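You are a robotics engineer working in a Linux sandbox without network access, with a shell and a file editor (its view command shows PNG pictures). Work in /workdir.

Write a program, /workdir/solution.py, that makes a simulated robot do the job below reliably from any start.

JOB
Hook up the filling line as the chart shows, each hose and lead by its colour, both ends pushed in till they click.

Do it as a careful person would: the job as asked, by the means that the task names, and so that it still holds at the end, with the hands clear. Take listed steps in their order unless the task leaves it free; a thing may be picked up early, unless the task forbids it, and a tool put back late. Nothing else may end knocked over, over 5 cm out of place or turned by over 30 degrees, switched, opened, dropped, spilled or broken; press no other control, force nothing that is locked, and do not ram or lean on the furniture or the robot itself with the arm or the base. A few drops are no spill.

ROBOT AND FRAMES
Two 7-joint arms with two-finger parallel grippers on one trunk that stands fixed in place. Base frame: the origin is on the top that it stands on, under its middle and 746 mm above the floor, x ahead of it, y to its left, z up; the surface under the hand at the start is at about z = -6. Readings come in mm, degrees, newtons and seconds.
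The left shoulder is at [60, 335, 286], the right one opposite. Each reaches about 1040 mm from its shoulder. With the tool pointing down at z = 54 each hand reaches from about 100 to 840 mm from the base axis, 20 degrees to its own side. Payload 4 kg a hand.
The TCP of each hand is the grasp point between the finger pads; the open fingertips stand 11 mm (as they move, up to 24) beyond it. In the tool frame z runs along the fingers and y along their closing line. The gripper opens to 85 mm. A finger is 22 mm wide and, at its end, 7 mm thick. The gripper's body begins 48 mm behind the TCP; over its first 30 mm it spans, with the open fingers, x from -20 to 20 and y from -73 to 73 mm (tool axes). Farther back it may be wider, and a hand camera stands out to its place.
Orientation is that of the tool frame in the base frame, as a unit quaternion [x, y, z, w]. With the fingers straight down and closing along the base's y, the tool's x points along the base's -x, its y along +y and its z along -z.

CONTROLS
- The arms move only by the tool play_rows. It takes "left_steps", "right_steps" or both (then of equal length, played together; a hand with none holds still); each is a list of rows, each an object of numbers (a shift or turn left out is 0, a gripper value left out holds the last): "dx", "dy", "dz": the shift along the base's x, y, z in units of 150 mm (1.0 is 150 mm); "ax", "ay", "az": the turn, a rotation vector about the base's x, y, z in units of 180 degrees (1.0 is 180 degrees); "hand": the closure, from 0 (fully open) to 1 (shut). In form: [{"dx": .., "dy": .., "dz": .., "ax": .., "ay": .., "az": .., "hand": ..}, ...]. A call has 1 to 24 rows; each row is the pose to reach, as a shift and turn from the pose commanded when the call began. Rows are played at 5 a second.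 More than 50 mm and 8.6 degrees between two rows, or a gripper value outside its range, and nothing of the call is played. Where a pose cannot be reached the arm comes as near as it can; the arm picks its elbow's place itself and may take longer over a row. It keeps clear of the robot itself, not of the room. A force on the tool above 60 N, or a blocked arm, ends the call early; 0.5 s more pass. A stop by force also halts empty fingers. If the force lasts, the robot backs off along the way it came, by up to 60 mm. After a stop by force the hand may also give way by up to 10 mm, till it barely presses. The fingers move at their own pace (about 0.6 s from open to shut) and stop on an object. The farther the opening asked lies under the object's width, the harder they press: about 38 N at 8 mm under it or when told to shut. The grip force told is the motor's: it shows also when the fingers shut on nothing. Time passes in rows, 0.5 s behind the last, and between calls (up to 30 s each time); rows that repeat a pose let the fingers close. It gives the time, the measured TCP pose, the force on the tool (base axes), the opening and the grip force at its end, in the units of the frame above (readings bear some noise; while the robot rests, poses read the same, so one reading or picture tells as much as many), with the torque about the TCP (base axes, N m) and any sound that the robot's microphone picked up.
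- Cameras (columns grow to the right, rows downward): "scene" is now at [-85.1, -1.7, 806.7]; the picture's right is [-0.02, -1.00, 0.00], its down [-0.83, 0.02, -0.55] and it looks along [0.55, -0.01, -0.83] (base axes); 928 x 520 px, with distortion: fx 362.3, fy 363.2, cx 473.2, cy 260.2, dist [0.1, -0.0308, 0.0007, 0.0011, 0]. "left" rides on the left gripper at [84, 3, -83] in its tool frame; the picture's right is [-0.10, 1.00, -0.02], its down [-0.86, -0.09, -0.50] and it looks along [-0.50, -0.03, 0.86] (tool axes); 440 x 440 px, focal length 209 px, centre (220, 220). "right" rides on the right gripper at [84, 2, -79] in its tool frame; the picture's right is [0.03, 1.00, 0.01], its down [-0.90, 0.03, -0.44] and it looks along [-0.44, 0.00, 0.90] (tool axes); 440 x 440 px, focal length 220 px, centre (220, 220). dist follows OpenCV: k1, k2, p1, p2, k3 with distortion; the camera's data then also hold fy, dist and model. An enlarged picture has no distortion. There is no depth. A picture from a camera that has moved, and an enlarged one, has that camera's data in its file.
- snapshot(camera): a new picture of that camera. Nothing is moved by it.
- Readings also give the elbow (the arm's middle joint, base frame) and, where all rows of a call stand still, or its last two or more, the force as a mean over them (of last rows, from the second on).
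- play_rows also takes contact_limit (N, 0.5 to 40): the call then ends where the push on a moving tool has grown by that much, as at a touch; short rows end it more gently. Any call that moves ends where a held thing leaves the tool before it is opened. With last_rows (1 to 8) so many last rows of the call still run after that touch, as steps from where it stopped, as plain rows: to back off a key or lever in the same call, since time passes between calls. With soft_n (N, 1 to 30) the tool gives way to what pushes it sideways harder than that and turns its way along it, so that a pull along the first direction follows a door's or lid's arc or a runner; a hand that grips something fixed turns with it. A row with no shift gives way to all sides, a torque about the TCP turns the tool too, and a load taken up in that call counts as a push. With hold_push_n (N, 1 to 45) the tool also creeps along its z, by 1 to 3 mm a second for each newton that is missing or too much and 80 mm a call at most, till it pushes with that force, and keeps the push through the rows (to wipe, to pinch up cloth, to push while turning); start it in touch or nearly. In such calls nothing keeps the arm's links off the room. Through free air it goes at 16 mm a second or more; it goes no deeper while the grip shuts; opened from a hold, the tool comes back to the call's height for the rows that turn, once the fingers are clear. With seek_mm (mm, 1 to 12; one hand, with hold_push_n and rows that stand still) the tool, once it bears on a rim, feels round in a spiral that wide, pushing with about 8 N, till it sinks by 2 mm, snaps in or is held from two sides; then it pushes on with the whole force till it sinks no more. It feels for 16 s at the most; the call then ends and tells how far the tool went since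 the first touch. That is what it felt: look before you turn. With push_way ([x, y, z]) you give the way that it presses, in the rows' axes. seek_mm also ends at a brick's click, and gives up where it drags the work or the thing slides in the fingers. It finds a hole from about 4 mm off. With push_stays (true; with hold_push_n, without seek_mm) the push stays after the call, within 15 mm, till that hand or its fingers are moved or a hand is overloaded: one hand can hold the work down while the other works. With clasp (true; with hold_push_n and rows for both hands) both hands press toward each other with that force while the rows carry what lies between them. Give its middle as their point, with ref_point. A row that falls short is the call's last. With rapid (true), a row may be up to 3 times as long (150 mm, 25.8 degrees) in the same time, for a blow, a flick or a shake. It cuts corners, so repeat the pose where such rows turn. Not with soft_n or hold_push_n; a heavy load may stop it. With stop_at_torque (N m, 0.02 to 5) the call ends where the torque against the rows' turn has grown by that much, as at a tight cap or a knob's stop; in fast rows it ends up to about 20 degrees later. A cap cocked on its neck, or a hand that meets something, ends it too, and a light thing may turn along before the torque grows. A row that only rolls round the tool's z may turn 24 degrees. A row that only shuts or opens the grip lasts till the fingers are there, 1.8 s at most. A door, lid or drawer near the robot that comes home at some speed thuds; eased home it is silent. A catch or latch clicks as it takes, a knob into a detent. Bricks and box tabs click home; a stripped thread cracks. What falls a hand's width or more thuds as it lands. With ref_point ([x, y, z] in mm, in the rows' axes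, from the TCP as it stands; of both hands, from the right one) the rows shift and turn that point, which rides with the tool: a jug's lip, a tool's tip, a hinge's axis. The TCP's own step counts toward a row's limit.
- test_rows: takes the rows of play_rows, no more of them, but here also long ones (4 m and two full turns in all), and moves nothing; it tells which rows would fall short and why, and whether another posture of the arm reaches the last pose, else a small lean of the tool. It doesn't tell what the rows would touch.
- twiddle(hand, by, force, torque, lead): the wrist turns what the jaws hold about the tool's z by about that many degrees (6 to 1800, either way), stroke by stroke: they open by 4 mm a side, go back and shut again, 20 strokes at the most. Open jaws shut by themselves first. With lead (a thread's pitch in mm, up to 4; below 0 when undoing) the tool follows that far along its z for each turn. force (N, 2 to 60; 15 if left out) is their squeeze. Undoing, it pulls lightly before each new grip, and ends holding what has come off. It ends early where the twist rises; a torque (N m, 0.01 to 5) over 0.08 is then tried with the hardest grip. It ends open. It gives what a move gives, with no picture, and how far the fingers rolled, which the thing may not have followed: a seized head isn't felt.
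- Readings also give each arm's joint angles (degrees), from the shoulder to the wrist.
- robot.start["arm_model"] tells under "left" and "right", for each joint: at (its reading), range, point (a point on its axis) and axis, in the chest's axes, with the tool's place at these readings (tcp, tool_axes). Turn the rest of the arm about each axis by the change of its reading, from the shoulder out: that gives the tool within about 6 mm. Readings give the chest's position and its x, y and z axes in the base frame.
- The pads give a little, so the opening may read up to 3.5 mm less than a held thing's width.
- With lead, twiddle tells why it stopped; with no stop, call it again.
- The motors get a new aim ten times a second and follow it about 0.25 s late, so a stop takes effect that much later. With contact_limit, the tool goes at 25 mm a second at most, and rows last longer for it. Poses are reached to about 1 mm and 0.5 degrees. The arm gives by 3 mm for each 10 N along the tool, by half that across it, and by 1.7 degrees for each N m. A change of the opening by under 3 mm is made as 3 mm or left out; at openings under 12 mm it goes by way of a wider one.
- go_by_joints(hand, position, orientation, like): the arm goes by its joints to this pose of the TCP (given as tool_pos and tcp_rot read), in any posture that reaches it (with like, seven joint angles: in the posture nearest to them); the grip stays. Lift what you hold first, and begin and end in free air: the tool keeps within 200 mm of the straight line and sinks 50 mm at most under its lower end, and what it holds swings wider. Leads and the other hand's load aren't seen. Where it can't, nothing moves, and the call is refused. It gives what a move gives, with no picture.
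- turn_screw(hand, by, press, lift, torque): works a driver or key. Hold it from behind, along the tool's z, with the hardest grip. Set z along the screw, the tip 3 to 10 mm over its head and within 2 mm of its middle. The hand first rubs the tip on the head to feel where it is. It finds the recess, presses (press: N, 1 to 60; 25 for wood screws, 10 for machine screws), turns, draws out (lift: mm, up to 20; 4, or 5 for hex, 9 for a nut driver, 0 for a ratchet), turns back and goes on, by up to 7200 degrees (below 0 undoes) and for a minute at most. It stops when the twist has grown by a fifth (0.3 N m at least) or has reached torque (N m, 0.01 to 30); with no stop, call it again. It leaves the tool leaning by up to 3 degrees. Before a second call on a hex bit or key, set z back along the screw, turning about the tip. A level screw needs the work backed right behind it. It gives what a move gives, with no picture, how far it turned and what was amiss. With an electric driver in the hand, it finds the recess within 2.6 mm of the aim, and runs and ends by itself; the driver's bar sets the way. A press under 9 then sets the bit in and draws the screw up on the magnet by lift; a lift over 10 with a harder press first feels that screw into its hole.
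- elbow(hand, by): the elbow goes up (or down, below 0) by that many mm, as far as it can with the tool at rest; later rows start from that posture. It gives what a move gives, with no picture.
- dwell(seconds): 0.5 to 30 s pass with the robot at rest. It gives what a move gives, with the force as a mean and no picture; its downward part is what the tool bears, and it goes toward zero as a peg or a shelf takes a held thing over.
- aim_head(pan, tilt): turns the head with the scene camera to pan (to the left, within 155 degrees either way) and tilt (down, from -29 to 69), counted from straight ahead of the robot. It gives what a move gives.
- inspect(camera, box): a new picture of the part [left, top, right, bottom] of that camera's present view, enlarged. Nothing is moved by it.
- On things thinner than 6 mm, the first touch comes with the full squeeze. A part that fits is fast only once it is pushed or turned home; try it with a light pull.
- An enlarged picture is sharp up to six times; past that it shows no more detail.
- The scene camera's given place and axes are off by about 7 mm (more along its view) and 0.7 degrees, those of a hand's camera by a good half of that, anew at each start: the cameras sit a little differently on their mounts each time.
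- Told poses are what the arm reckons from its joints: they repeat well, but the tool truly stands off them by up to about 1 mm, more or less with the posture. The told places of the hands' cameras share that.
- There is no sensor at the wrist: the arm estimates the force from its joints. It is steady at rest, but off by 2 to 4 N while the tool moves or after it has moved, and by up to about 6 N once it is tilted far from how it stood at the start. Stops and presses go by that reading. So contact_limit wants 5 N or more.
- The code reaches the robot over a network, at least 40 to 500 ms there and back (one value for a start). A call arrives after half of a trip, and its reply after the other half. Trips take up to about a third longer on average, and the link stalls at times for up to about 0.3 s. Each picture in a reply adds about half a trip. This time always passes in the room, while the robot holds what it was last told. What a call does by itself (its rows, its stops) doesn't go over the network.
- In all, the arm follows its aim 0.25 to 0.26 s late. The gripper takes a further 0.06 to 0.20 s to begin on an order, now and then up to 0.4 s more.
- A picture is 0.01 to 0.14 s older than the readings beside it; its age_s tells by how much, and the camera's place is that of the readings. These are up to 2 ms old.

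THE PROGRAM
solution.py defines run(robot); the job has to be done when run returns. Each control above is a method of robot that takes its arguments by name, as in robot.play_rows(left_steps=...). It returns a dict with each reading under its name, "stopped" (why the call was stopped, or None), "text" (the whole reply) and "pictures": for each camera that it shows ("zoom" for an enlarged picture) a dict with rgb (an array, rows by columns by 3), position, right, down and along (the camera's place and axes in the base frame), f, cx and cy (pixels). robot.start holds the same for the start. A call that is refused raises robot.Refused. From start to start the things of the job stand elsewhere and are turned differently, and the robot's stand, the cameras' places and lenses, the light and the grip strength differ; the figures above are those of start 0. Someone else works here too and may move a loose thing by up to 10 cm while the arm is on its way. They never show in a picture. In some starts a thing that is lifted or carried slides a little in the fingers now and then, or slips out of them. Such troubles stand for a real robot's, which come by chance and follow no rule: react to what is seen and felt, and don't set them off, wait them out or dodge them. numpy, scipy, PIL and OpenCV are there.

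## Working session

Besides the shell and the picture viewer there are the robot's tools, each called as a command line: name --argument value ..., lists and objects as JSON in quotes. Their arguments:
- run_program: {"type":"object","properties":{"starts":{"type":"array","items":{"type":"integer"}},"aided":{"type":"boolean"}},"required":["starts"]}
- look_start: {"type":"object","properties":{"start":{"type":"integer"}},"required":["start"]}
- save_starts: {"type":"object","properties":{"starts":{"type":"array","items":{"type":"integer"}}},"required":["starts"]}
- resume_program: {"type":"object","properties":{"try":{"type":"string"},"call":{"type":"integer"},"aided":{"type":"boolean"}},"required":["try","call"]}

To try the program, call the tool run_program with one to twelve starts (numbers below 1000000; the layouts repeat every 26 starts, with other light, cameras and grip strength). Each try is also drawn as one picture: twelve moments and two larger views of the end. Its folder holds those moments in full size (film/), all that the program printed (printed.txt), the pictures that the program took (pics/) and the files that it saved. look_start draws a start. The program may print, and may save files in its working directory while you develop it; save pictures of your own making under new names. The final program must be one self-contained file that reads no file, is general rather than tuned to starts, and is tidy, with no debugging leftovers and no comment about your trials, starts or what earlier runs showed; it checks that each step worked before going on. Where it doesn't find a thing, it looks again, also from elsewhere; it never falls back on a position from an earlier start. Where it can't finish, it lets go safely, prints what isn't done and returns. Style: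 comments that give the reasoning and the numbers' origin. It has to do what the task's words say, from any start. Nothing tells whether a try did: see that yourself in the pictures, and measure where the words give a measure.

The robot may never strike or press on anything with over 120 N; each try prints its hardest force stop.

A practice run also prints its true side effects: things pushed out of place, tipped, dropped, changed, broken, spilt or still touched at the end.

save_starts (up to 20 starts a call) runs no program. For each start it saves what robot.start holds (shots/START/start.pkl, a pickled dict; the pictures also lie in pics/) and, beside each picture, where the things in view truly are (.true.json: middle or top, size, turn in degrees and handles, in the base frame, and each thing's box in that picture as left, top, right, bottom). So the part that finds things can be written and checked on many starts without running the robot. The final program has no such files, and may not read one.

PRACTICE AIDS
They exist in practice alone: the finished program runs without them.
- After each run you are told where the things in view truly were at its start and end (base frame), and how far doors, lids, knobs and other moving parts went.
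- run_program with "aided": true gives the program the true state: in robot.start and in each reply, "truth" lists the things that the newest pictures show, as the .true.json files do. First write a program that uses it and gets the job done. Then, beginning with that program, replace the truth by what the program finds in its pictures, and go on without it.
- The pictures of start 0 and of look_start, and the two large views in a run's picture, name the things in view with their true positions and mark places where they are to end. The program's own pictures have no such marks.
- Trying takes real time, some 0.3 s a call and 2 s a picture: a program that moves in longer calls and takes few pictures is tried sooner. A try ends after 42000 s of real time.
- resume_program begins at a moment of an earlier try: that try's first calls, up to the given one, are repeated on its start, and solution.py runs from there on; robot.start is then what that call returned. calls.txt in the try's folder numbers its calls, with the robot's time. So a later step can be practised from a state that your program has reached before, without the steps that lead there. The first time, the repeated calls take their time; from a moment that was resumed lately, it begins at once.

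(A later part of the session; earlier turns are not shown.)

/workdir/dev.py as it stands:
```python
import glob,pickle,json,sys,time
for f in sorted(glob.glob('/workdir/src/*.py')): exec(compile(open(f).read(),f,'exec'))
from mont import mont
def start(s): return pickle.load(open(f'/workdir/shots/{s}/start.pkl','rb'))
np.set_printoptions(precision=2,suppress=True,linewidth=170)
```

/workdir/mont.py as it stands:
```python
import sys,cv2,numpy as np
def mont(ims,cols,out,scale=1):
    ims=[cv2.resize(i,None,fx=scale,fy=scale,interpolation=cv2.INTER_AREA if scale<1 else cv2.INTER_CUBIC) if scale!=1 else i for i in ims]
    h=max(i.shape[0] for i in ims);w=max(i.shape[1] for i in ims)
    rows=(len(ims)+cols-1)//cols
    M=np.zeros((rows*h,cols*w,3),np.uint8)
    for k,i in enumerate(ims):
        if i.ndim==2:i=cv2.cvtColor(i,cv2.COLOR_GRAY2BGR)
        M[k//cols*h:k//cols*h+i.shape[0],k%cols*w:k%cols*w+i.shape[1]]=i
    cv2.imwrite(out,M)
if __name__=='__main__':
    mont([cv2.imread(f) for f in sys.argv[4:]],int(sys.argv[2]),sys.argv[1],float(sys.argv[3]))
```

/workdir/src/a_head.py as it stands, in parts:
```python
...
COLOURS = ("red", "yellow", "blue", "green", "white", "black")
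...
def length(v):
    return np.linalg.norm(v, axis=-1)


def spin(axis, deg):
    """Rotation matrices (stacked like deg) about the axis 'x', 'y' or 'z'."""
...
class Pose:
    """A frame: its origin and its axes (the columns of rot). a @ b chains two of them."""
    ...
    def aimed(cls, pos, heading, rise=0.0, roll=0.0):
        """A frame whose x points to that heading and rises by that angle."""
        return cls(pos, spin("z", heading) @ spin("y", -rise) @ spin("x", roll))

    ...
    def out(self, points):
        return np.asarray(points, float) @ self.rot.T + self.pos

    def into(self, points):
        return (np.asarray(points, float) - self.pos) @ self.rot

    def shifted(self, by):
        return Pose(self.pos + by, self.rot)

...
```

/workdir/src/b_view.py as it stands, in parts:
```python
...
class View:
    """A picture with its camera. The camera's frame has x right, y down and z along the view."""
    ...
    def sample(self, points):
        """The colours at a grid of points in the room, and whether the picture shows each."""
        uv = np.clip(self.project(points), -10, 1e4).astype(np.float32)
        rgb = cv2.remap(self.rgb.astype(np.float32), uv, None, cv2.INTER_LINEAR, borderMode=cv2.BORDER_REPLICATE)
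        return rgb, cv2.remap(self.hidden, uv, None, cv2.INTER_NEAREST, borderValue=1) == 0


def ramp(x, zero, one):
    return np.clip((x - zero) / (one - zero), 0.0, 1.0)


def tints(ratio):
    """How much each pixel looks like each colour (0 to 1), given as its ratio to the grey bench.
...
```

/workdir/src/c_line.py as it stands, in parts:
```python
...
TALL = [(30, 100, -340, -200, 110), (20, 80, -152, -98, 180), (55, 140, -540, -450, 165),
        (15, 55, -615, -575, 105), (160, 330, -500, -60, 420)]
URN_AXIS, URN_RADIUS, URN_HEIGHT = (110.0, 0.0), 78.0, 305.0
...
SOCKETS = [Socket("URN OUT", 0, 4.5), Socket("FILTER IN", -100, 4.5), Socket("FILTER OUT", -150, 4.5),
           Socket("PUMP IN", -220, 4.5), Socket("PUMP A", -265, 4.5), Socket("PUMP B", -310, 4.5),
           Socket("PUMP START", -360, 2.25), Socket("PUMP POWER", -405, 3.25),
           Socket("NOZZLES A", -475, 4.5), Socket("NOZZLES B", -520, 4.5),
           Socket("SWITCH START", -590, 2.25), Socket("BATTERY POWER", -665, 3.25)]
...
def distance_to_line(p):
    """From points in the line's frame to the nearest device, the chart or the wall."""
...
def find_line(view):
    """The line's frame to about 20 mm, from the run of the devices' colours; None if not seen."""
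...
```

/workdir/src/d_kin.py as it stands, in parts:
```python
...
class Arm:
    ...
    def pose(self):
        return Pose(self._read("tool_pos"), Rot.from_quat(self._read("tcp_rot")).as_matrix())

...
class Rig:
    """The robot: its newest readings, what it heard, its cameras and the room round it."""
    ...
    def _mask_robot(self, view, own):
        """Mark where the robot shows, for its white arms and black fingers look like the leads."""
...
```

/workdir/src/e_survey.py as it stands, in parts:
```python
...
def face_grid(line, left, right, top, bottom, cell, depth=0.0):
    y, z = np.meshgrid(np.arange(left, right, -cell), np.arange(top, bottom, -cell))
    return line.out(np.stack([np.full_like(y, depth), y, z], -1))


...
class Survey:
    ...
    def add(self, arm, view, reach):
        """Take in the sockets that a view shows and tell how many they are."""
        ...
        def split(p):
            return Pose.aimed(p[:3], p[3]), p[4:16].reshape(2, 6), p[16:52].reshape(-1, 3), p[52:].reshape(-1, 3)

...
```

```bash
cd /workdir && cat >> dev.py <<'E'
import os
def pic(path):
    j=json.load(open(path[:-4]+'.json'));j=dict(j);j['rgb']=cv2.imread(path)[:,:,::-1].copy();return j
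def pics(run,kind=''): return sorted(glob.glob(f'/workdir/runs/{run}/pics/*{kind}.png'))
def survey(run):
    d=pickle.load(open(f'/workdir/runs/{run}/survey.pkl','rb'));d['L']=Pose.aimed(*d['line']);return d
def bgr(x): return np.clip(x,0,255).astype(np.uint8)[...,::-1].copy()
E
cat runs/014_start0/pics/009_scene.json; ls runs/014_start0/pics | head -30; cat > t4.py <<'E'
from dev import *
runs=[os.path.basename(r) for r in sorted(glob.glob('runs/01[34]_*'))]
ims=[];ch=[]
for r in runs:
    d=survey(r);L=d['L']
    f=[p for p in pics(r,'right') if not os.path.basename(p).startswith('000')][0]
    v=View(pic(f));v.pose=v.told@Pose(*d['mounts']['right'])
    z=[p for p in pics(r,'zoom') if p>f][0]
    v=View(pic(z));v.pose=v.told@Pose(*d['mounts']['right'])
    rgb,_=v.sample(face_grid(L,-170,-560,85,0,0.6));im=bgr(rgb);cv2.putText(im,r[4:],(0,15),0,0.5,(0,0,255),1);ims.append(im)
    v=View(pic(pics(r,'zoom')[0]))
    a,b=np.meshgrid(np.arange(0,-560,-1.5),np.arange(380,-50,-1.5))
    g=L.out(np.stack([175+b*np.sin(np.radians(25)),a,115+b*np.cos(np.radians(25))],-1))
    ch.append(bgr(v.sample(g)[0]))
mont(ims,3,'v/a.png');mont(ch,5,'v/b.png')
E
python3 t4.py
```

```text
{"position": [-83.3, -0.1, 808.6], "right": [-0.0001, -1.0, 0.0], "down": [-0.82, 0.0001, -0.5724], "along": [0.5724, -0.0001, -0.82], "f": 362.3, "cx": 473.2, "cy": 260.2, "fy": 363.2, "dist": [0.1, -0.0308, 0.0007, 0.0011, 0], "model": "radial", "age_s": 0.043}000_left.json
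000_left.png
000_right.json
000_right.png
000_scene.json
000_scene.png
009_scene.json
009_scene.png
010_zoom.json
010_zoom.png
011_zoom.json
011_zoom.png
012_zoom.json
012_zoom.png
017_left.json
017_left.png
021_zoom.json
021_zoom.png
024_zoom.json
024_zoom.png
026_zoom.json
026_zoom.png
029_zoom.json
029_zoom.png
032_zoom.json
032_zoom.png
039_right.json
039_right.png
041_zoom.json
041_zoom.png
```

View /workdir/v/a.png

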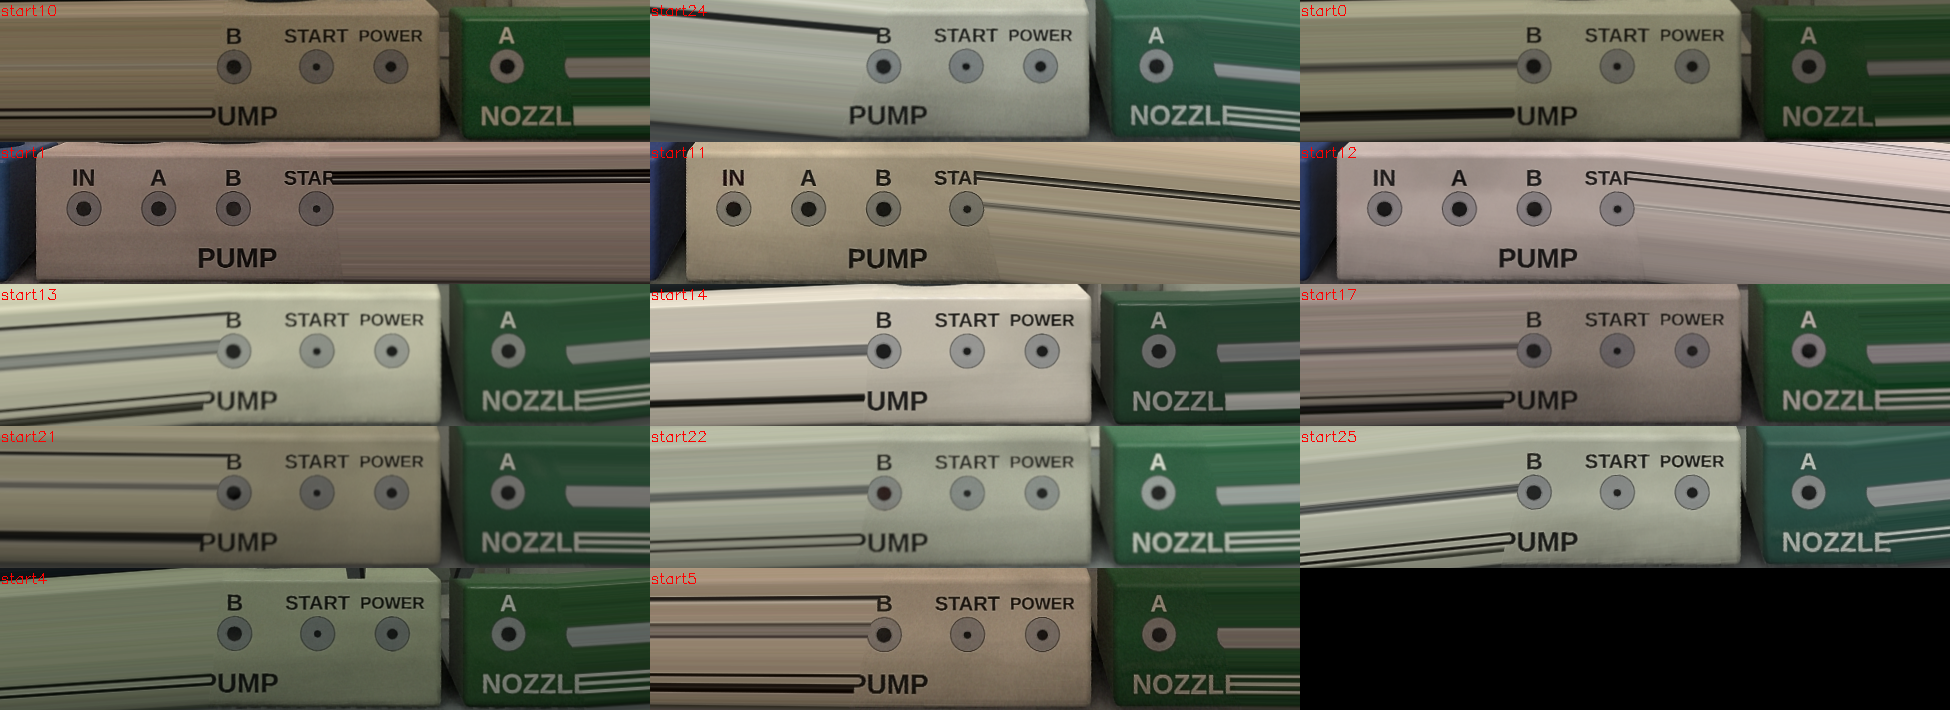

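View /workdir/v/b.png

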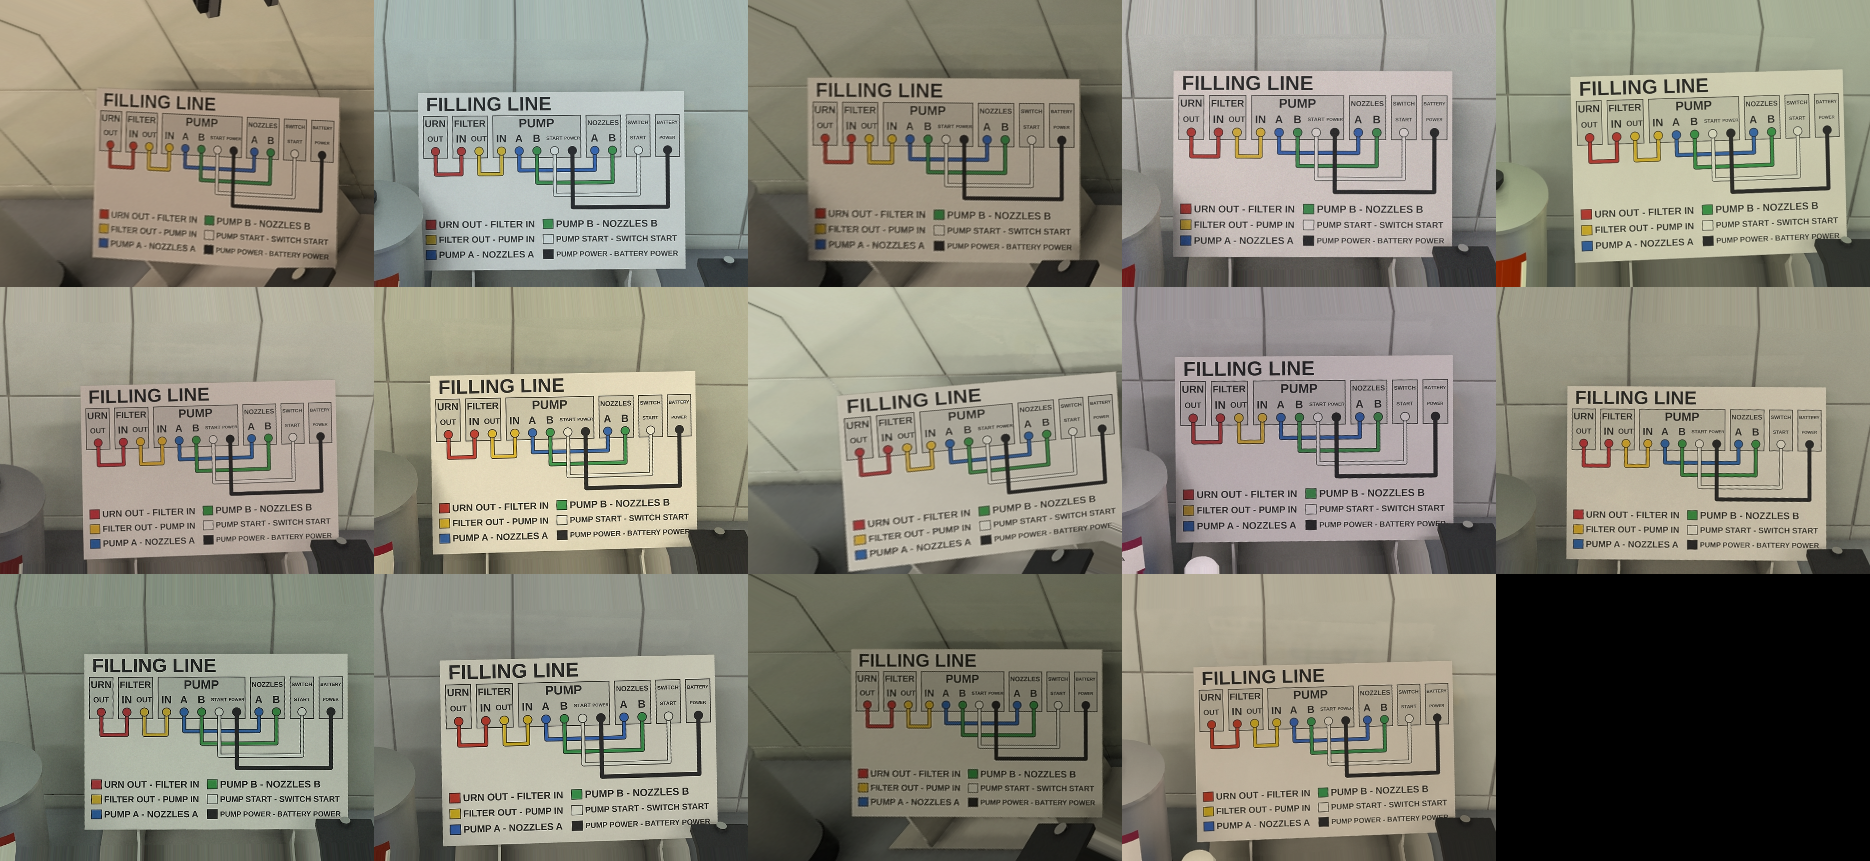

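```bash
cd /workdir && python3 - <<'E'
import json,glob,collections
sz=collections.defaultdict(set)
for f in glob.glob('shots/*/pics/*scene.true.json')+glob.glob('shots/*/*scene.true.json'):
    j=json.load(open(f))
    for t in (j if isinstance(j,list) else j.get('things',[])):
        if 'plug' in t['name'] or 'coupler' in t['name']: sz[t['name']].add(tuple(t['size']))
print(dict(sz))
E
cat > t5.py <<'E'
from dev import *
for r in ('014_start1','013_start24'):
    d=survey(r);L=d['L']
    v=View(pic(pics(r,'zoom')[0]))
    a,b=np.meshgrid(np.arange(-50,-500,-.25),np.arange(230,110,-.25))
    g=L.out(np.stack([175+b*np.sin(np.radians(25)),a,115+b*np.cos(np.radians(25))],-1))
    im=bgr(v.sample(g)[0])
    c=cv2.HoughCircles(cv2.cvtColor(im,cv2.COLOR_BGR2GRAY),cv2.HOUGH_GRADIENT,1,80,param1=50,param2=14,minRadius=23,maxRadius=31)[0]
    y=np.median(c[:8,1]);c=c[abs(c[:,1]-y)<15];c=c[np.argsort(c[:,0])];print((c[:,0]-c[0,0])/4,c[:,2]/4)
E
python3 t5.py
```

```text
{'red coupler': {(16.0, 16.0, 48.0)}, 'yellow coupler': {(16.0, 16.0, 48.0)}, 'blue coupler': {(16.0, 16.0, 48.0)}, 'green coupler': {(16.0, 16.0, 48.0)}, 'white plug': {(14.0, 14.0, 50.0)}, 'black plug': {(14.0, 14.0, 46.0)}}
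[  0.    40.5   68.25 104.   131.75 159.5  187.25 215.25 250.25 278.   318.5  364.75] [6.97 7.   7.28 5.95 7.25 5.84 5.97 7.   7.32 7.32 7.28 6.97]
[  0.    39.    65.5   99.25 125.5  152.5  178.25 205.25 238.25 265.5  304.25 347.5 ] [6.78 7.32 7.05 7.03 6.78 6.78 6.22 7.32 6.22 6.78 7.05 7.32]
```

```bash
cd /workdir && sed -i 's/(160, 330, -500, -60, 420)\]/(150, 330, -550, -30, 420)]/' src/c_line.py && cat > src/f_chart.py <<'E'
# ------------------------------------------------------------------------------------ the chart

# The chart draws the sockets as a row of dots 14 mm wide, in their order, each in the colour of
# its cord. These are the dots' places as shares of the row, which is about 360 mm long.
DOTS = np.array([0, 0.111, 0.187, 0.285, 0.361, 0.437, 0.513, 0.590, 0.686, 0.762, 0.873, 1])
CHART_CELL = 1.5


def chart_grid(line):
    """Points in the plane in which the chart roughly leans, behind the pump."""
    y, up = np.meshgrid(np.arange(20, -600, -CHART_CELL), np.arange(300, 20, -CHART_CELL))
    return line.out(np.stack([175 + 0.42 * up, y, 115 + 0.91 * up], -1))


def read_chart(view, line):
    """The numbers of the two sockets of each colour, from left to right; None if not readable."""
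    rgb, shown = view.sample(chart_grid(line))
    paper = np.percentile(rgb[50:-30, 120:-120], 65, axis=(0, 1))
    inks = [name for name in COLOURS if name != "white"]
    shares = tints(rgb / paper)
    # Over 10 mm a dot is all of one colour; a line or a letter is not.
    filled = np.stack([cv2.blur(shares[name] * shown, (7, 7)) for name in inks])
    dot = cv2.dilate(ramp(filled.max(0), 0.6, 1.0), np.ones((3, 3)))
    firsts = np.argwhere(cv2.dilate(dot, np.ones((3, 3))) > 0.3)
    best = (0.0, None)
    for span, slope, skew in itertools.product(range(320, 411, 4), np.arange(-0.14, 0.141, 0.01), (-0.08, -0.04, 0, 0.04, 0.08)):
        row = np.outer(DOTS + skew * DOTS * (1 - DOTS), [slope, 1]) * span / CHART_CELL
        places = firsts[:, None] + np.round(row).astype(int)
        places = places[((places >= 0) & (places < dot.shape)).all((1, 2))]
        score = dot[places[..., 0], places[..., 1]].sum(1)
        if len(score) and score.max() > best[0]:
            best = (score.max(), places[score.argmax()])
    if best[0] < 6:
        return None
    names = []
    for r, c in best[1]:
        near = filled[:, max(r - 1, 0):r + 2, max(c - 1, 0):c + 2].max((1, 2))
        names.append(inks[near.argmax()] if near.max() > 0.55 else "white")
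    wiring = {colour: [k for k, name in enumerate(names) if name == colour] for colour in COLOURS}
    fits = all(len(pair) == 2 and all(SOCKETS[k].hole == SHAPES[colour].pin + 0.5 for k in pair)
               for colour, pair in wiring.items())
    return wiring if fits else None


E
cat > src/g_cords.py <<'E'
# ------------------------------------------------------------------- finding cords and plugs

# A plug's frame: origin in the middle of its body's front, x along its nose or pin. Its parts, as
# measured in pictures: the radii of body, pin and cord, and the lengths of pin and cord.
Shape = namedtuple("Shape", "body pin cord nose reach")
SHAPES = {"red": Shape(8, 4, 3.5, 12, 195), "yellow": Shape(8, 4, 3.5, 12, 190),
          "blue": Shape(8, 4, 3.5, 12, 310), "green": Shape(8, 4, 3.5, 12, 310),
          "white": Shape(7, 1.75, 2, 14, 340), "black": Shape(7, 2.75, 2, 9.5, 340)}
BODY, TAIL = 29.0, 36.0  # from the body's front to its back, and to where the cord begins

Sighting = namedtuple("Sighting", "colour pose score path under")


class BenchMap:
    """A view laid flat on the bench in front of the devices, with each colour's share in each cell."""

    CELL, FAR, LEFT, RIGHT = 1.25, -540.0, 320.0, -980.0

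    def __init__(self, view, line, slack=2.0):
        """slack: how far the view's camera may be off."""
        self.line, self.eye = line, line.into(view.pose.pos)
        x, y = np.meshgrid(np.arange(self.FAR, 10, self.CELL), np.arange(self.RIGHT, self.LEFT, self.CELL), indexing="ij")
        grid = np.stack([x, y, np.full_like(x, 7.0)], -1)
        rgb, shown = view.sample(line.out(grid))
        upward = (self.eye - grid[::2, ::2]) / (self.eye[2] - 7)
        screened = np.min([distance_to_line(grid[::2, ::2] + h * upward) for h in (-7, 0, 35, 70)], 0) < slack
        self.shown = shown & (cv2.resize(screened.astype(np.uint8), shown.shape[::-1]) == 0)
        self.ratio = rgb / self._bare(rgb)
        self.share = {name: (share * self.shown).astype(np.float32) for name, share in tints(self.ratio).items()}

    def _bare(self, rgb):
        """The bare bench's colour at each cell, with its soft shadows: a median over 55 mm."""
        small, shown = rgb[::3, ::3], self.shown[::3, ::3]
        if shown.any():
            small = small[tuple(ndimage.distance_transform_edt(~shown, return_distances=False, return_indices=True))]
        bare = cv2.medianBlur(np.ascontiguousarray(small, np.uint8), 15).astype(np.float32)
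        return np.maximum(cv2.resize(cv2.blur(bare, (5, 5)), rgb.shape[1::-1]), 8.0)

    def _at(self, layer, xy, outside=0.0):
        cells = (np.asarray(xy)[..., :2] - (self.FAR, self.RIGHT)) / self.CELL
        return ndimage.map_coordinates(layer, np.moveaxis(cells, -1, 0), order=1, cval=outside)

    def others(self, colour):
        return np.max([share for name, share in self.share.items() if name != colour], axis=0)

    def plugs(self, colour):
        """The plugs of that colour, the surest first. A plug is a patch of the body's size that
        has its cord behind it and nothing of its colour beside or ahead of it."""
        share, shape = self.share[colour], SHAPES[colour]
        thick = cv2.blur(share, (9, 9))
        cells = np.argwhere((thick > 0.55) & (thick > cv2.dilate(thick, np.ones((9, 9))) - 0.15))
        if not len(cells):
            return []
        middles = cells[::len(cells) // 4000 + 1] * self.CELL + (self.FAR, self.RIGHT)
        headings = np.arange(0, 360, 6.0)

        def mean(layer, along, across, outside=0.0):
            spots = np.array(list(itertools.product(along, across)))
            return self._at(layer, middles[:, None, None] + spots @ spin("z", -headings)[:, :2, :2], outside).mean(-1)

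        cord = np.maximum(cv2.dilate(share, np.ones((7, 7))), 0.4 * ~self.shown)
        score = (mean(share, np.linspace(-12, 12, 7), np.array([-0.7, 0, 0.7]) * shape.body)
                 - 0.5 * mean(share, (-12, -4, 4, 12), np.array([-1, 1]) * (shape.body + 4))
                 - 0.3 * mean(share, (-22, -26), (-7, 7)) - 0.5 * mean(share, (18, 22, 26, 32), (-5, 0, 5))
                 + 0.4 * (mean(cord, (-30, -37, -44), [0], 0.4) - 1))
        found = []
        while score.max() > 0.4 and len(found) < 4:
            k, h = np.unravel_index(score.argmax(), score.shape)
            local = Pose.aimed([*middles[k], shape.body], headings[h]) @ Pose([BODY / 2, 0, 0])
            path, under, firm = self._trace(colour, local)
            if firm:
                found.append(Sighting(colour, self.line @ local, score[k, h], self.line.out(path), under))
            score[length(middles - middles[k]) < 13] = 0
        return found

    def _trace(self, colour, plug):
        """Follow the cord from a plug by a beam search. Gives its path, the colours that lie over
        it, and whether it begins as a cord should."""
        step, share, shape = 5.0, self.share[colour], SHAPES[colour]
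        gain = cv2.blur(np.maximum(share, 0.45 * np.maximum(self.others(colour), ~self.shown)), (2, 2)) - 0.5
        paths, headings, totals = plug.out([[[-TAIL, 0, 0]]])[..., :2], np.array([plug.heading + 180]), np.zeros((1, 1))
        bends = np.arange(-36, 37, 9.0)
        for _ in range(int(shape.reach / step) - 3):
            heading = (headings[:, None] + bends).ravel()
            came = np.repeat(np.arange(len(paths)), len(bends))
            point = paths[came, -1] + step * spin("z", heading)[:, :2, 0]
            total = totals[came, -1] + self._at(gain, point, -0.05) - np.tile((bends / 60) ** 2, len(paths))
            order = np.argsort(-total)
            _, unlike = np.unique(np.round(np.c_[point / 2, heading / 15])[order], axis=0, return_index=True)
            keep = order[np.sort(unlike)[:60]]
            paths, headings = np.concatenate([paths[came[keep]], point[keep, None]], 1), heading[keep]
            totals = np.c_[totals[came[keep]], total[keep]]
        path = paths[0, :max(totals[0].argmax(), 1) + 1]
        fine = np.concatenate([np.linspace(a, b, 5, endpoint=False) for a, b in zip(path, path[1:])])
        broken = self._at(cv2.dilate(share, np.ones((2, 2))), fine) < 0.6
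        broken[:6] = False  # the ferrule
        under = {name for name in COLOURS if name != colour and (broken & (self._at(self.share[name], fine) > 0.5)).any()}
        return np.c_[path, np.full(len(path), shape.cord)], under, totals[0, 12] > -0.7


E
cat > t6.py <<'E'
from dev import *
runs=[os.path.basename(r) for r in sorted(glob.glob('runs/01[34]_*'))]
for r in runs:
    d=survey(r);L=d['L']
    zs=pics(r,'zoom')
    f=[p for p in pics(r,'right') if not os.path.basename(p).startswith('000')][0]
    z=[p for p in zs if p<f][-1]
    t=time.time()
    print(r,read_chart(View(pic(zs[0])),L),bool(read_chart(View(pic(z)),L)),round(time.time()-t,1))
E
python3 t6.py
```

```text
013_start10 {'red': [0, 1], 'yellow': [2, 3], 'blue': [4, 8], 'green': [5, 9], 'white': [6, 10], 'black': [7, 11]} True 1.6
013_start24 {'red': [0, 1], 'yellow': [2, 3], 'blue': [4, 8], 'green': [5, 9], 'white': [6, 10], 'black': [7, 11]} True 1.4
014_start0 {'red': [0, 1], 'yellow': [2, 3], 'blue': [4, 8], 'green': [5, 9], 'white': [6, 10], 'black': [7, 11]} True 2.7
014_start1 {'red': [0, 1], 'yellow': [2, 3], 'blue': [4, 8], 'green': [5, 9], 'white': [6, 10], 'black': [7, 11]} True 1.6
014_start11 {'red': [0, 1], 'yellow': [2, 3], 'blue': [4, 8], 'green': [5, 9], 'white': [6, 10], 'black': [7, 11]} True 1.8
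014_start12 {'red': [0, 1], 'yellow': [2, 3], 'blue': [4, 8], 'green': [5, 9], 'white': [6, 10], 'black': [7, 11]} True 1.9
014_start13 {'red': [0, 1], 'yellow': [2, 3], 'blue': [4, 8], 'green': [5, 9], 'white': [6, 10], 'black': [7, 11]} True 2.4
014_start14 {'red': [0, 1], 'yellow': [2, 3], 'blue': [4, 8], 'green': [5, 9], 'white': [6, 10], 'black': [7, 11]} True 2.4
014_start17 {'red': [0, 1], 'yellow': [2, 3], 'blue': [4, 8], 'green': [5, 9], 'white': [6, 10], 'black': [7, 11]} True 1.7
014_start21 {'red': [0, 1], 'yellow': [2, 3], 'blue': [4, 8], 'green': [5, 9], 'white': [6, 10], 'black': [7, 11]} True 2.3
014_start22 None True 2.9
014_start25 {'red': [0, 1], 'yellow': [2, 3], 'blue': [4, 8], 'green': [5, 9], 'white': [6, 10], 'black': [7, 11]} True 2.7
014_start4 None True 3.8
014_start5 {'red': [0, 1], 'yellow': [2, 3], 'blue': [4, 8], 'green': [5, 9], 'white': [6, 10], 'black': [7, 11]} True 1.3
```

```bash
cd /workdir && cat > t6.py <<'E'
from dev import *
src=open('src/f_chart.py').read().replace("    wiring = {","    print(best[0],best[1][[0,-1]].tolist(),names,[(rgb/paper)[r,c] for r,c in best[1][[0,2,4,5,7]]])\n    wiring = {")
exec(src)
for r in ('014_start22','014_start4'):
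    d=survey(r);L=d['L']
    zs=pics(r,'zoom')
    print(r,read_chart(View(pic(zs[0])),L))
E
python3 t6.py
```

```text
7.9853897 [[185, 3], [156, 224]] ['black', 'black', 'black', 'black', 'black', 'black', 'yellow', 'white', 'white', 'white', 'white', 'green'] [array([0.48, 0.51, 0.54], dtype=float32), array([0.52, 0.54, 0.53], dtype=float32), array([0.46, 0.48, 0.46], dtype=float32), array([0.42, 0.44, 0.42], dtype=float32), array([1.09, 1.08, 1.11], dtype=float32)]
014_start22 None
9.532149 [[16, 191], [20, 404]] ['black', 'black', 'black', 'black', 'black', 'black', 'black', 'black', 'black', 'black', 'black', 'white'] [array([0.54, 0.57, 0.54], dtype=float32), array([0.51, 0.54, 0.51], dtype=float32), array([0.56, 0.57, 0.53], dtype=float32), array([0.56, 0.57, 0.54], dtype=float32), array([0.53, 0.55, 0.52], dtype=float32)]
014_start4 None
```

```bash
cd /workdir && python3 - <<'E'
s=open('src/f_chart.py').read()
s=s.replace("""    # Over 10 mm a dot is all of one colour; a line or a letter is not.
""","""    # Over 10 mm a dot is all of one colour, unlike a line or a letter, and it has paper round it.
""")
s=s.replace("""    dot = cv2.dilate(ramp(filled.max(0), 0.6, 1.0), np.ones((3, 3)))
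""","""    on_paper = ramp(cv2.blur(filled.max(0), (25, 25)), 0.55, 0.42)
    dot = cv2.dilate(ramp(filled.max(0), 0.6, 1.0) * on_paper, np.ones((3, 3)))
""")
open('src/f_chart.py','w').write(s)
E
cat >> dev.py <<'E'
class Fake:
    "replays a run's state at the call that made a given picture"
    class Refused(Exception): pass
def replay(run):
    log=pickle.load(open(f'/workdir/runs/{run}/log.pkl','rb'));files=[p for p in pics(run) if not os.path.basename(p).startswith('000')]
    f=Fake();f.start=dict(log[0][2]);f.start['pictures']={c:pic(f'/workdir/runs/{run}/pics/000_{c}.png') for c in ('left','right','scene')}
    rig=Rig(f);out=[];rd=dict(f.start);k=0
    if os.path.exists(f'/workdir/runs/{run}/survey.pkl'):
        d=survey(run);rig.line=d['L']
        for n,a in rig.arms.items(): a.mount_error=Pose(*d['mounts'][n])
    for i,(n,a,rep) in enumerate(log[1:]):
        rd=dict(rd);rd.update(rep)
        for c in rep['pictures']:
            if k<len(files): out.append((i+1,a.get('camera',c),files[k],rd));k+=1
    def view(j):
        i,cam,fn,rd=out[j];rig.readings=rd;v=View(pic(fn));arm=rig.arms.get(cam)
        if arm is not None: v.pose=v.told@arm.mount_error
        rig._mask_robot(v,arm);return v
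    return rig,out,view
def truth(s):
    j=json.load(open(glob.glob(f'/workdir/shots/{s%26}/**/*scene.true.json',recursive=True)[0]))
    return [t for t in (j if isinstance(j,list) else j['things']) if 'plug' in t['name'] or 'coupler' in t['name']]
DRAW={'red':(0,0,255),'yellow':(0,255,255),'blue':(255,120,0),'green':(0,255,0),'white':(255,0,255),'black':(255,255,0)}
def drawmap(m,found):
    im=bgr(m.ratio*120);im[~m.shown]//=2
    P=lambda p:tuple(np.round(((m.line.into(p)[:2]-(m.FAR,m.RIGHT))/m.CELL)[::-1]).astype(int).tolist())
    for s in found:
        cv2.arrowedLine(im,P(s.pose.out([-29,0,0])),P(s.pose.out([25,0,0])),(255,0,255),1,tipLength=0.2)
        for p in s.path[::2]: cv2.circle(im,P(p),1,DRAW[s.colour],-1)
    return im[::-1,::-1].copy()
E
cat > t6.py <<'E'
from dev import *
runs=[os.path.basename(r) for r in sorted(glob.glob('runs/01[34]_*'))]
ims=[]
for r in runs:
    rig,out,view=replay(r);L=rig.line
    ok=bool(read_chart(view(1),L))
    L0=find_line(view(0));mid=np.array([0,-350,40.]);e=rig.head.pose.pos
    a=L0.out(mid);b=L.out(mid);a=e+(a-e)*(b[2]-e[2])/(a[2]-e[2]);sh=b-a
    T=truth(int(r.split('start')[1]));txt=[];t=time.time();im=0
    for j in (2,3):
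        v=view(j);v.pose=v.pose.shifted(sh);m=BenchMap(v,L,6)
        found=[s for c in COLOURS for s in m.plugs(c)]
        i2=drawmap(m,found)
        if j==2: im=i2
        else: k=int((m.LEFT+315)/m.CELL);im[:,k:]=i2[:,k:]
        for s in found:
            c=s.pose.out([(SHAPES[s.colour].nose-36)/2,0,0]);d=[length(c[:2]-x['middle'][:2]) for x in T if x['name'].startswith(s.colour)]
            txt.append(f"{s.colour[:3]}:{s.score:.2f}/{min(d+[999]):.0f}"+''.join('<'+u[:3] for u in s.under))
    print(r[4:],ok,sh[:2].round(),round(time.time()-t,1),' '.join(sorted(txt)));ims.append(im)
mont(ims[:8],2,'v/a.png',0.9);mont(ims[8:],2,'v/b.png',0.9)
E
python3 t6.py
```

```text
Traceback (most recent call last):
  File "/workdir/t6.py", line 17, in <module>
    c=s.pose.out([(SHAPES[s.colour].nose-36)/2,0,0]);d=[length(c[:2]-x['middle'][:2]) for x in T if x['name'].startswith(s.colour)]
                                                                     ~^^^^^^^^^^
KeyError: 'middle'
```

View /workdir/v/a.png

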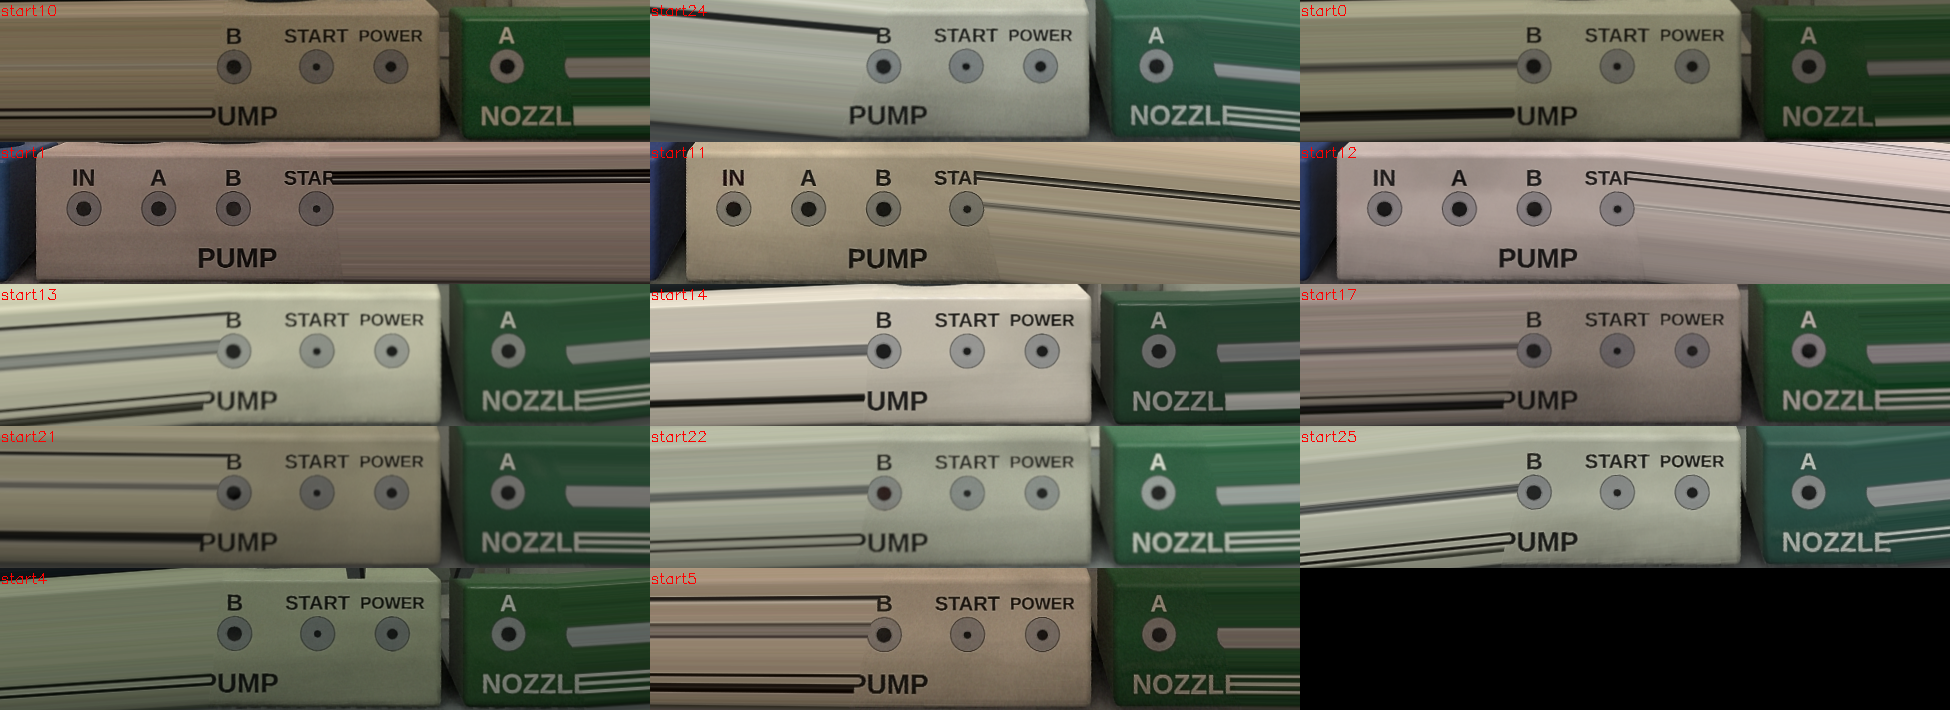

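```bash
cd /workdir && python3 -c "
from dev import *
print(truth(1)[0])" && K=$(python3 -c "
from dev import *
t=truth(1)[0];print([k for k in t if k not in ('size',) and isinstance(t[k],list) and len(t[k])==3][0])") && sed -i "s/x\['middle'\]/x['$K']/" t6.py && python3 t6.py
```

```text
{'name': 'red coupler', 'centre': [258.0, 232.0, 4.0], 'size': [16.0, 16.0, 48.0], 'yaw': -161.0, 'tilt': 90, 'foot_top_z': [-5.0, 12.0], 'box': [328, 305, 348, 318]}
start10 True [-1.  0.] 1.3 bla:0.50/999 bla:0.52/999<blu bla:0.52/999<red bla:0.61/999<blu bla:0.66/999 bla:0.85/999 bla:0.90/999 bla:0.93/999 blu:0.56/141<whi blu:0.56/52<whi blu:0.82/7 blu:0.94/9 gre:0.48/141<whi gre:0.48/41<bla gre:1.00/10 gre:1.00/8 red:0.52/41<whi red:0.56/15 red:0.95/11 red:0.97/11 whi:0.96/8 yel:0.53/52<whi yel:0.53/84 yel:0.78/9 yel:0.94/10 yel:0.96/9
start24 True [21.  3.] 1.3 bla:0.43/9<whi bla:0.44/35 bla:0.51/13 bla:0.53/13<whi bla:0.54/412<whi bla:0.90/425<whi blu:0.53/123<whi blu:0.54/179<whi blu:0.84/3 blu:1.00/3 blu:1.00/4 gre:0.46/66<whi gre:0.47/50 gre:0.48/231 gre:0.49/172 gre:0.60/96<whi gre:0.66/282<whi gre:1.00/2 gre:1.00/2 red:0.52/63<whi red:0.53/45<whi red:1.00/3 red:1.00/4 whi:0.48/10 whi:0.83/4 whi:0.99/4 whi:1.00/8 yel:0.52/101<whi yel:0.52/44<whi yel:1.00/3 yel:1.00/4
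start0 True [11. 12.] 1.2 bla:0.45/999 bla:0.46/999<yel<blu bla:0.48/999 bla:0.50/999 bla:0.57/999 bla:0.62/999<blu bla:0.86/999 bla:0.86/999 blu:0.52/115<whi blu:0.53/151<whi<bla blu:0.99/12 blu:1.00/9 gre:0.45/47<bla gre:0.47/45<whi gre:0.76/8 gre:1.00/8 gre:1.00/9 red:0.49/44<whi red:0.49/99<whi red:0.87/12 red:0.97/11 red:0.99/10 whi:0.93/11 whi:0.97/11 yel:0.59/101<whi yel:0.59/62<blu<whi yel:0.95/9<blu<bla yel:0.96/9<blu<bla
start1 True [-5. -9.] 1.3 bla:0.48/999 bla:0.58/999 bla:0.95/999 bla:0.98/999 bla:0.98/999 blu:0.46/52<whi blu:0.52/170<whi blu:0.54/137<whi blu:0.63/64<whi blu:1.00/5 blu:1.00/9 blu:1.00/9 gre:0.47/55 gre:0.48/162<whi gre:0.51/149<whi gre:1.00/7 red:0.55/114<whi red:0.61/72<whi red:1.00/3<yel red:1.00/6<yel whi:0.47/9 whi:0.99/7 whi:0.99/7 whi:1.00/9 yel:0.53/44<whi yel:0.55/42<whi yel:1.00/1 yel:1.00/6
start11 True [-14.   2.] 1.3 bla:0.43/999<red<yel bla:0.46/999 bla:0.47/999 bla:0.48/999 bla:0.56/999 bla:0.95/999 bla:0.95/999 blu:0.54/136<whi blu:0.54/172<whi blu:0.96/7 blu:1.00/4 blu:1.00/7 gre:0.48/99<whi gre:0.49/34<whi gre:0.99/16 gre:0.99/7 red:0.55/40<whi red:0.55/87<whi red:1.00/2 red:1.00/5 whi:0.81/8 whi:0.99/13 yel:0.57/83<whi yel:0.57/97<whi yel:1.00/1<red yel:1.00/5<red
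start12 True [  4. -14.] 1.3 bla:0.55/999 bla:0.87/999 bla:0.91/999 bla:0.91/999 blu:0.42/62<whi blu:0.48/42 blu:0.52/141<whi blu:0.53/120<whi blu:0.60/98<whi blu:1.00/10 blu:1.00/10 blu:1.00/12 gre:0.50/108<whi gre:0.50/147<whi<bla gre:0.52/61<whi gre:1.00/7 red:0.52/32<yel<whi red:0.56/65<whi red:1.00/12 red:1.00/13<yel whi:0.44/8<bla whi:0.98/10<bla whi:1.00/6<bla yel:0.50/79<whi yel:0.52/59<whi yel:1.00/13 yel:1.00/13
start13 True [-9. -3.] 1.3 bla:0.49/103<whi bla:0.51/87<whi bla:0.52/350<whi bla:0.59/5 bla:0.84/5<whi blu:0.51/126<whi blu:0.51/49<whi blu:0.76/5 blu:1.00/5 blu:1.00/5 gre:0.47/76<whi gre:0.50/57 gre:0.52/195<whi gre:0.76/7 gre:1.00/7 red:0.52/45<whi red:0.53/47<bla red:0.99/3 red:1.00/3 whi:0.45/15<bla whi:1.00/10<bla whi:1.00/5 whi:1.00/5<bla yel:0.53/84<whi yel:0.56/41<whi yel:0.97/9 yel:1.00/1
start14 True [7. 8.] 1.3 bla:0.44/999<blu bla:0.46/999<yel<blu<whi bla:0.55/999<blu bla:0.58/999<whi bla:0.59/999<gre bla:0.63/999<blu bla:0.73/999<whi bla:0.92/999<whi blu:0.53/170<whi blu:0.56/165<whi blu:0.83/18 blu:0.99/12 gre:0.44/135<whi gre:0.45/97<whi gre:0.74/9 gre:0.99/9 gre:1.00/3 red:0.50/36<whi red:0.51/23 red:0.96/11 red:0.98/12 whi:0.41/18 whi:0.74/8 yel:0.52/54<whi yel:0.55/40<whi yel:0.94/13 yel:0.98/13
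start17 True [-18.   5.] 1.3 bla:0.41/999 bla:0.50/999<whi bla:0.53/999<whi bla:0.63/999<whi bla:0.75/999<whi bla:0.84/999 blu:0.50/115<whi blu:0.52/115<whi blu:1.00/6 blu:1.00/7 gre:0.50/170<whi gre:0.51/51<whi gre:1.00/13 gre:1.00/6 red:0.53/46<whi red:0.55/48<whi<bla red:0.76/3 red:0.99/2 red:1.00/3 whi:0.42/5 whi:0.45/23 whi:1.00/2 whi:1.00/3 whi:1.00/9 yel:0.53/105<whi yel:0.56/40<whi yel:1.00/4 yel:1.00/5
start21 True [ 19. -17.] 1.2 bla:0.42/999 bla:0.44/999 bla:0.60/999 bla:0.60/999<whi bla:0.64/999 bla:0.89/999<whi bla:0.90/999 bla:0.95/999<whi blu:0.55/130<whi blu:0.55/30<whi blu:1.00/18 blu:1.00/21 gre:0.44/81<whi gre:0.47/60 gre:0.49/111 gre:0.52/167<whi gre:0.59/97<whi gre:1.00/15 gre:1.00/15 gre:1.00/15 red:0.55/45<whi red:0.57/26<whi red:0.76/17 red:1.00/17 red:1.00/20 whi:0.97/9 whi:0.98/13 whi:0.99/13 yel:0.53/103<whi yel:0.53/85<whi yel:1.00/18 yel:1.00/19
start22 True [-6.  2.] 1.2 bla:0.54/999<whi bla:0.56/999<whi bla:0.88/999 bla:0.92/999<whi bla:0.96/999<whi blu:0.51/122<yel blu:0.52/132<whi blu:0.89/5 blu:1.00/4 gre:0.51/95<whi gre:0.52/104<whi gre:1.00/4 gre:1.00/8 red:0.52/38<whi red:0.52/61<whi red:0.66/46<whi red:1.00/1 red:1.00/4 red:1.00/4 whi:0.43/21<red<bla whi:0.78/8 whi:0.91/2 whi:0.91/2 yel:0.53/47<whi yel:0.54/45<whi yel:1.00/2 yel:1.00/2
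start25 True [6. 0.] 1.2 bla:0.42/999 bla:0.47/999<gre bla:0.52/999 bla:0.52/999 blu:0.49/47<whi blu:0.52/117<whi blu:0.54/139<whi blu:0.64/61<whi blu:1.00/4 blu:1.00/7 blu:1.00/7 gre:0.48/59<whi gre:0.49/90<whi gre:0.99/6 gre:1.00/13 red:0.51/98<whi red:0.52/84<whi red:0.64/6 red:1.00/3 red:1.00/5 whi:0.47/5 whi:1.00/10 whi:1.00/4 whi:1.00/4 yel:0.53/41<whi yel:0.54/42<whi yel:1.00/4 yel:1.00/5
start4 True [-5. 21.] 1.2 bla:0.44/999 bla:0.44/999<blu bla:0.45/999<blu bla:0.63/999 bla:0.63/999<blu bla:0.71/999 bla:0.84/999 blu:0.53/51<bla blu:0.54/160<bla blu:0.94/9 blu:0.98/11 gre:0.48/109<whi gre:0.48/41 gre:0.59/93<whi gre:1.00/9 red:0.53/75<whi red:0.57/47<whi red:0.95/12 red:0.97/9 whi:0.94/11 whi:1.00/8 yel:0.51/74 yel:0.52/10 yel:0.94/10 yel:0.96/12
start5 True [-8. -1.] 1.3 bla:0.43/999 bla:0.55/999 bla:0.58/999 bla:0.91/999 bla:0.94/999 bla:0.95/999 blu:0.55/128<whi<bla blu:0.57/180<whi<bla blu:0.57/42<whi blu:1.00/3 blu:1.00/3<yel blu:1.00/3<yel gre:0.47/56<whi gre:0.49/50<whi gre:0.50/42<whi gre:0.62/60<whi<bla gre:1.00/3 gre:1.00/4 red:0.51/60<whi red:0.53/47 red:0.99/4 red:0.99/7 whi:0.48/8 whi:1.00/2 whi:1.00/4 whi:1.00/6 yel:0.53/46<whi yel:0.53/60<whi yel:1.00/2 yel:1.00/5
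```

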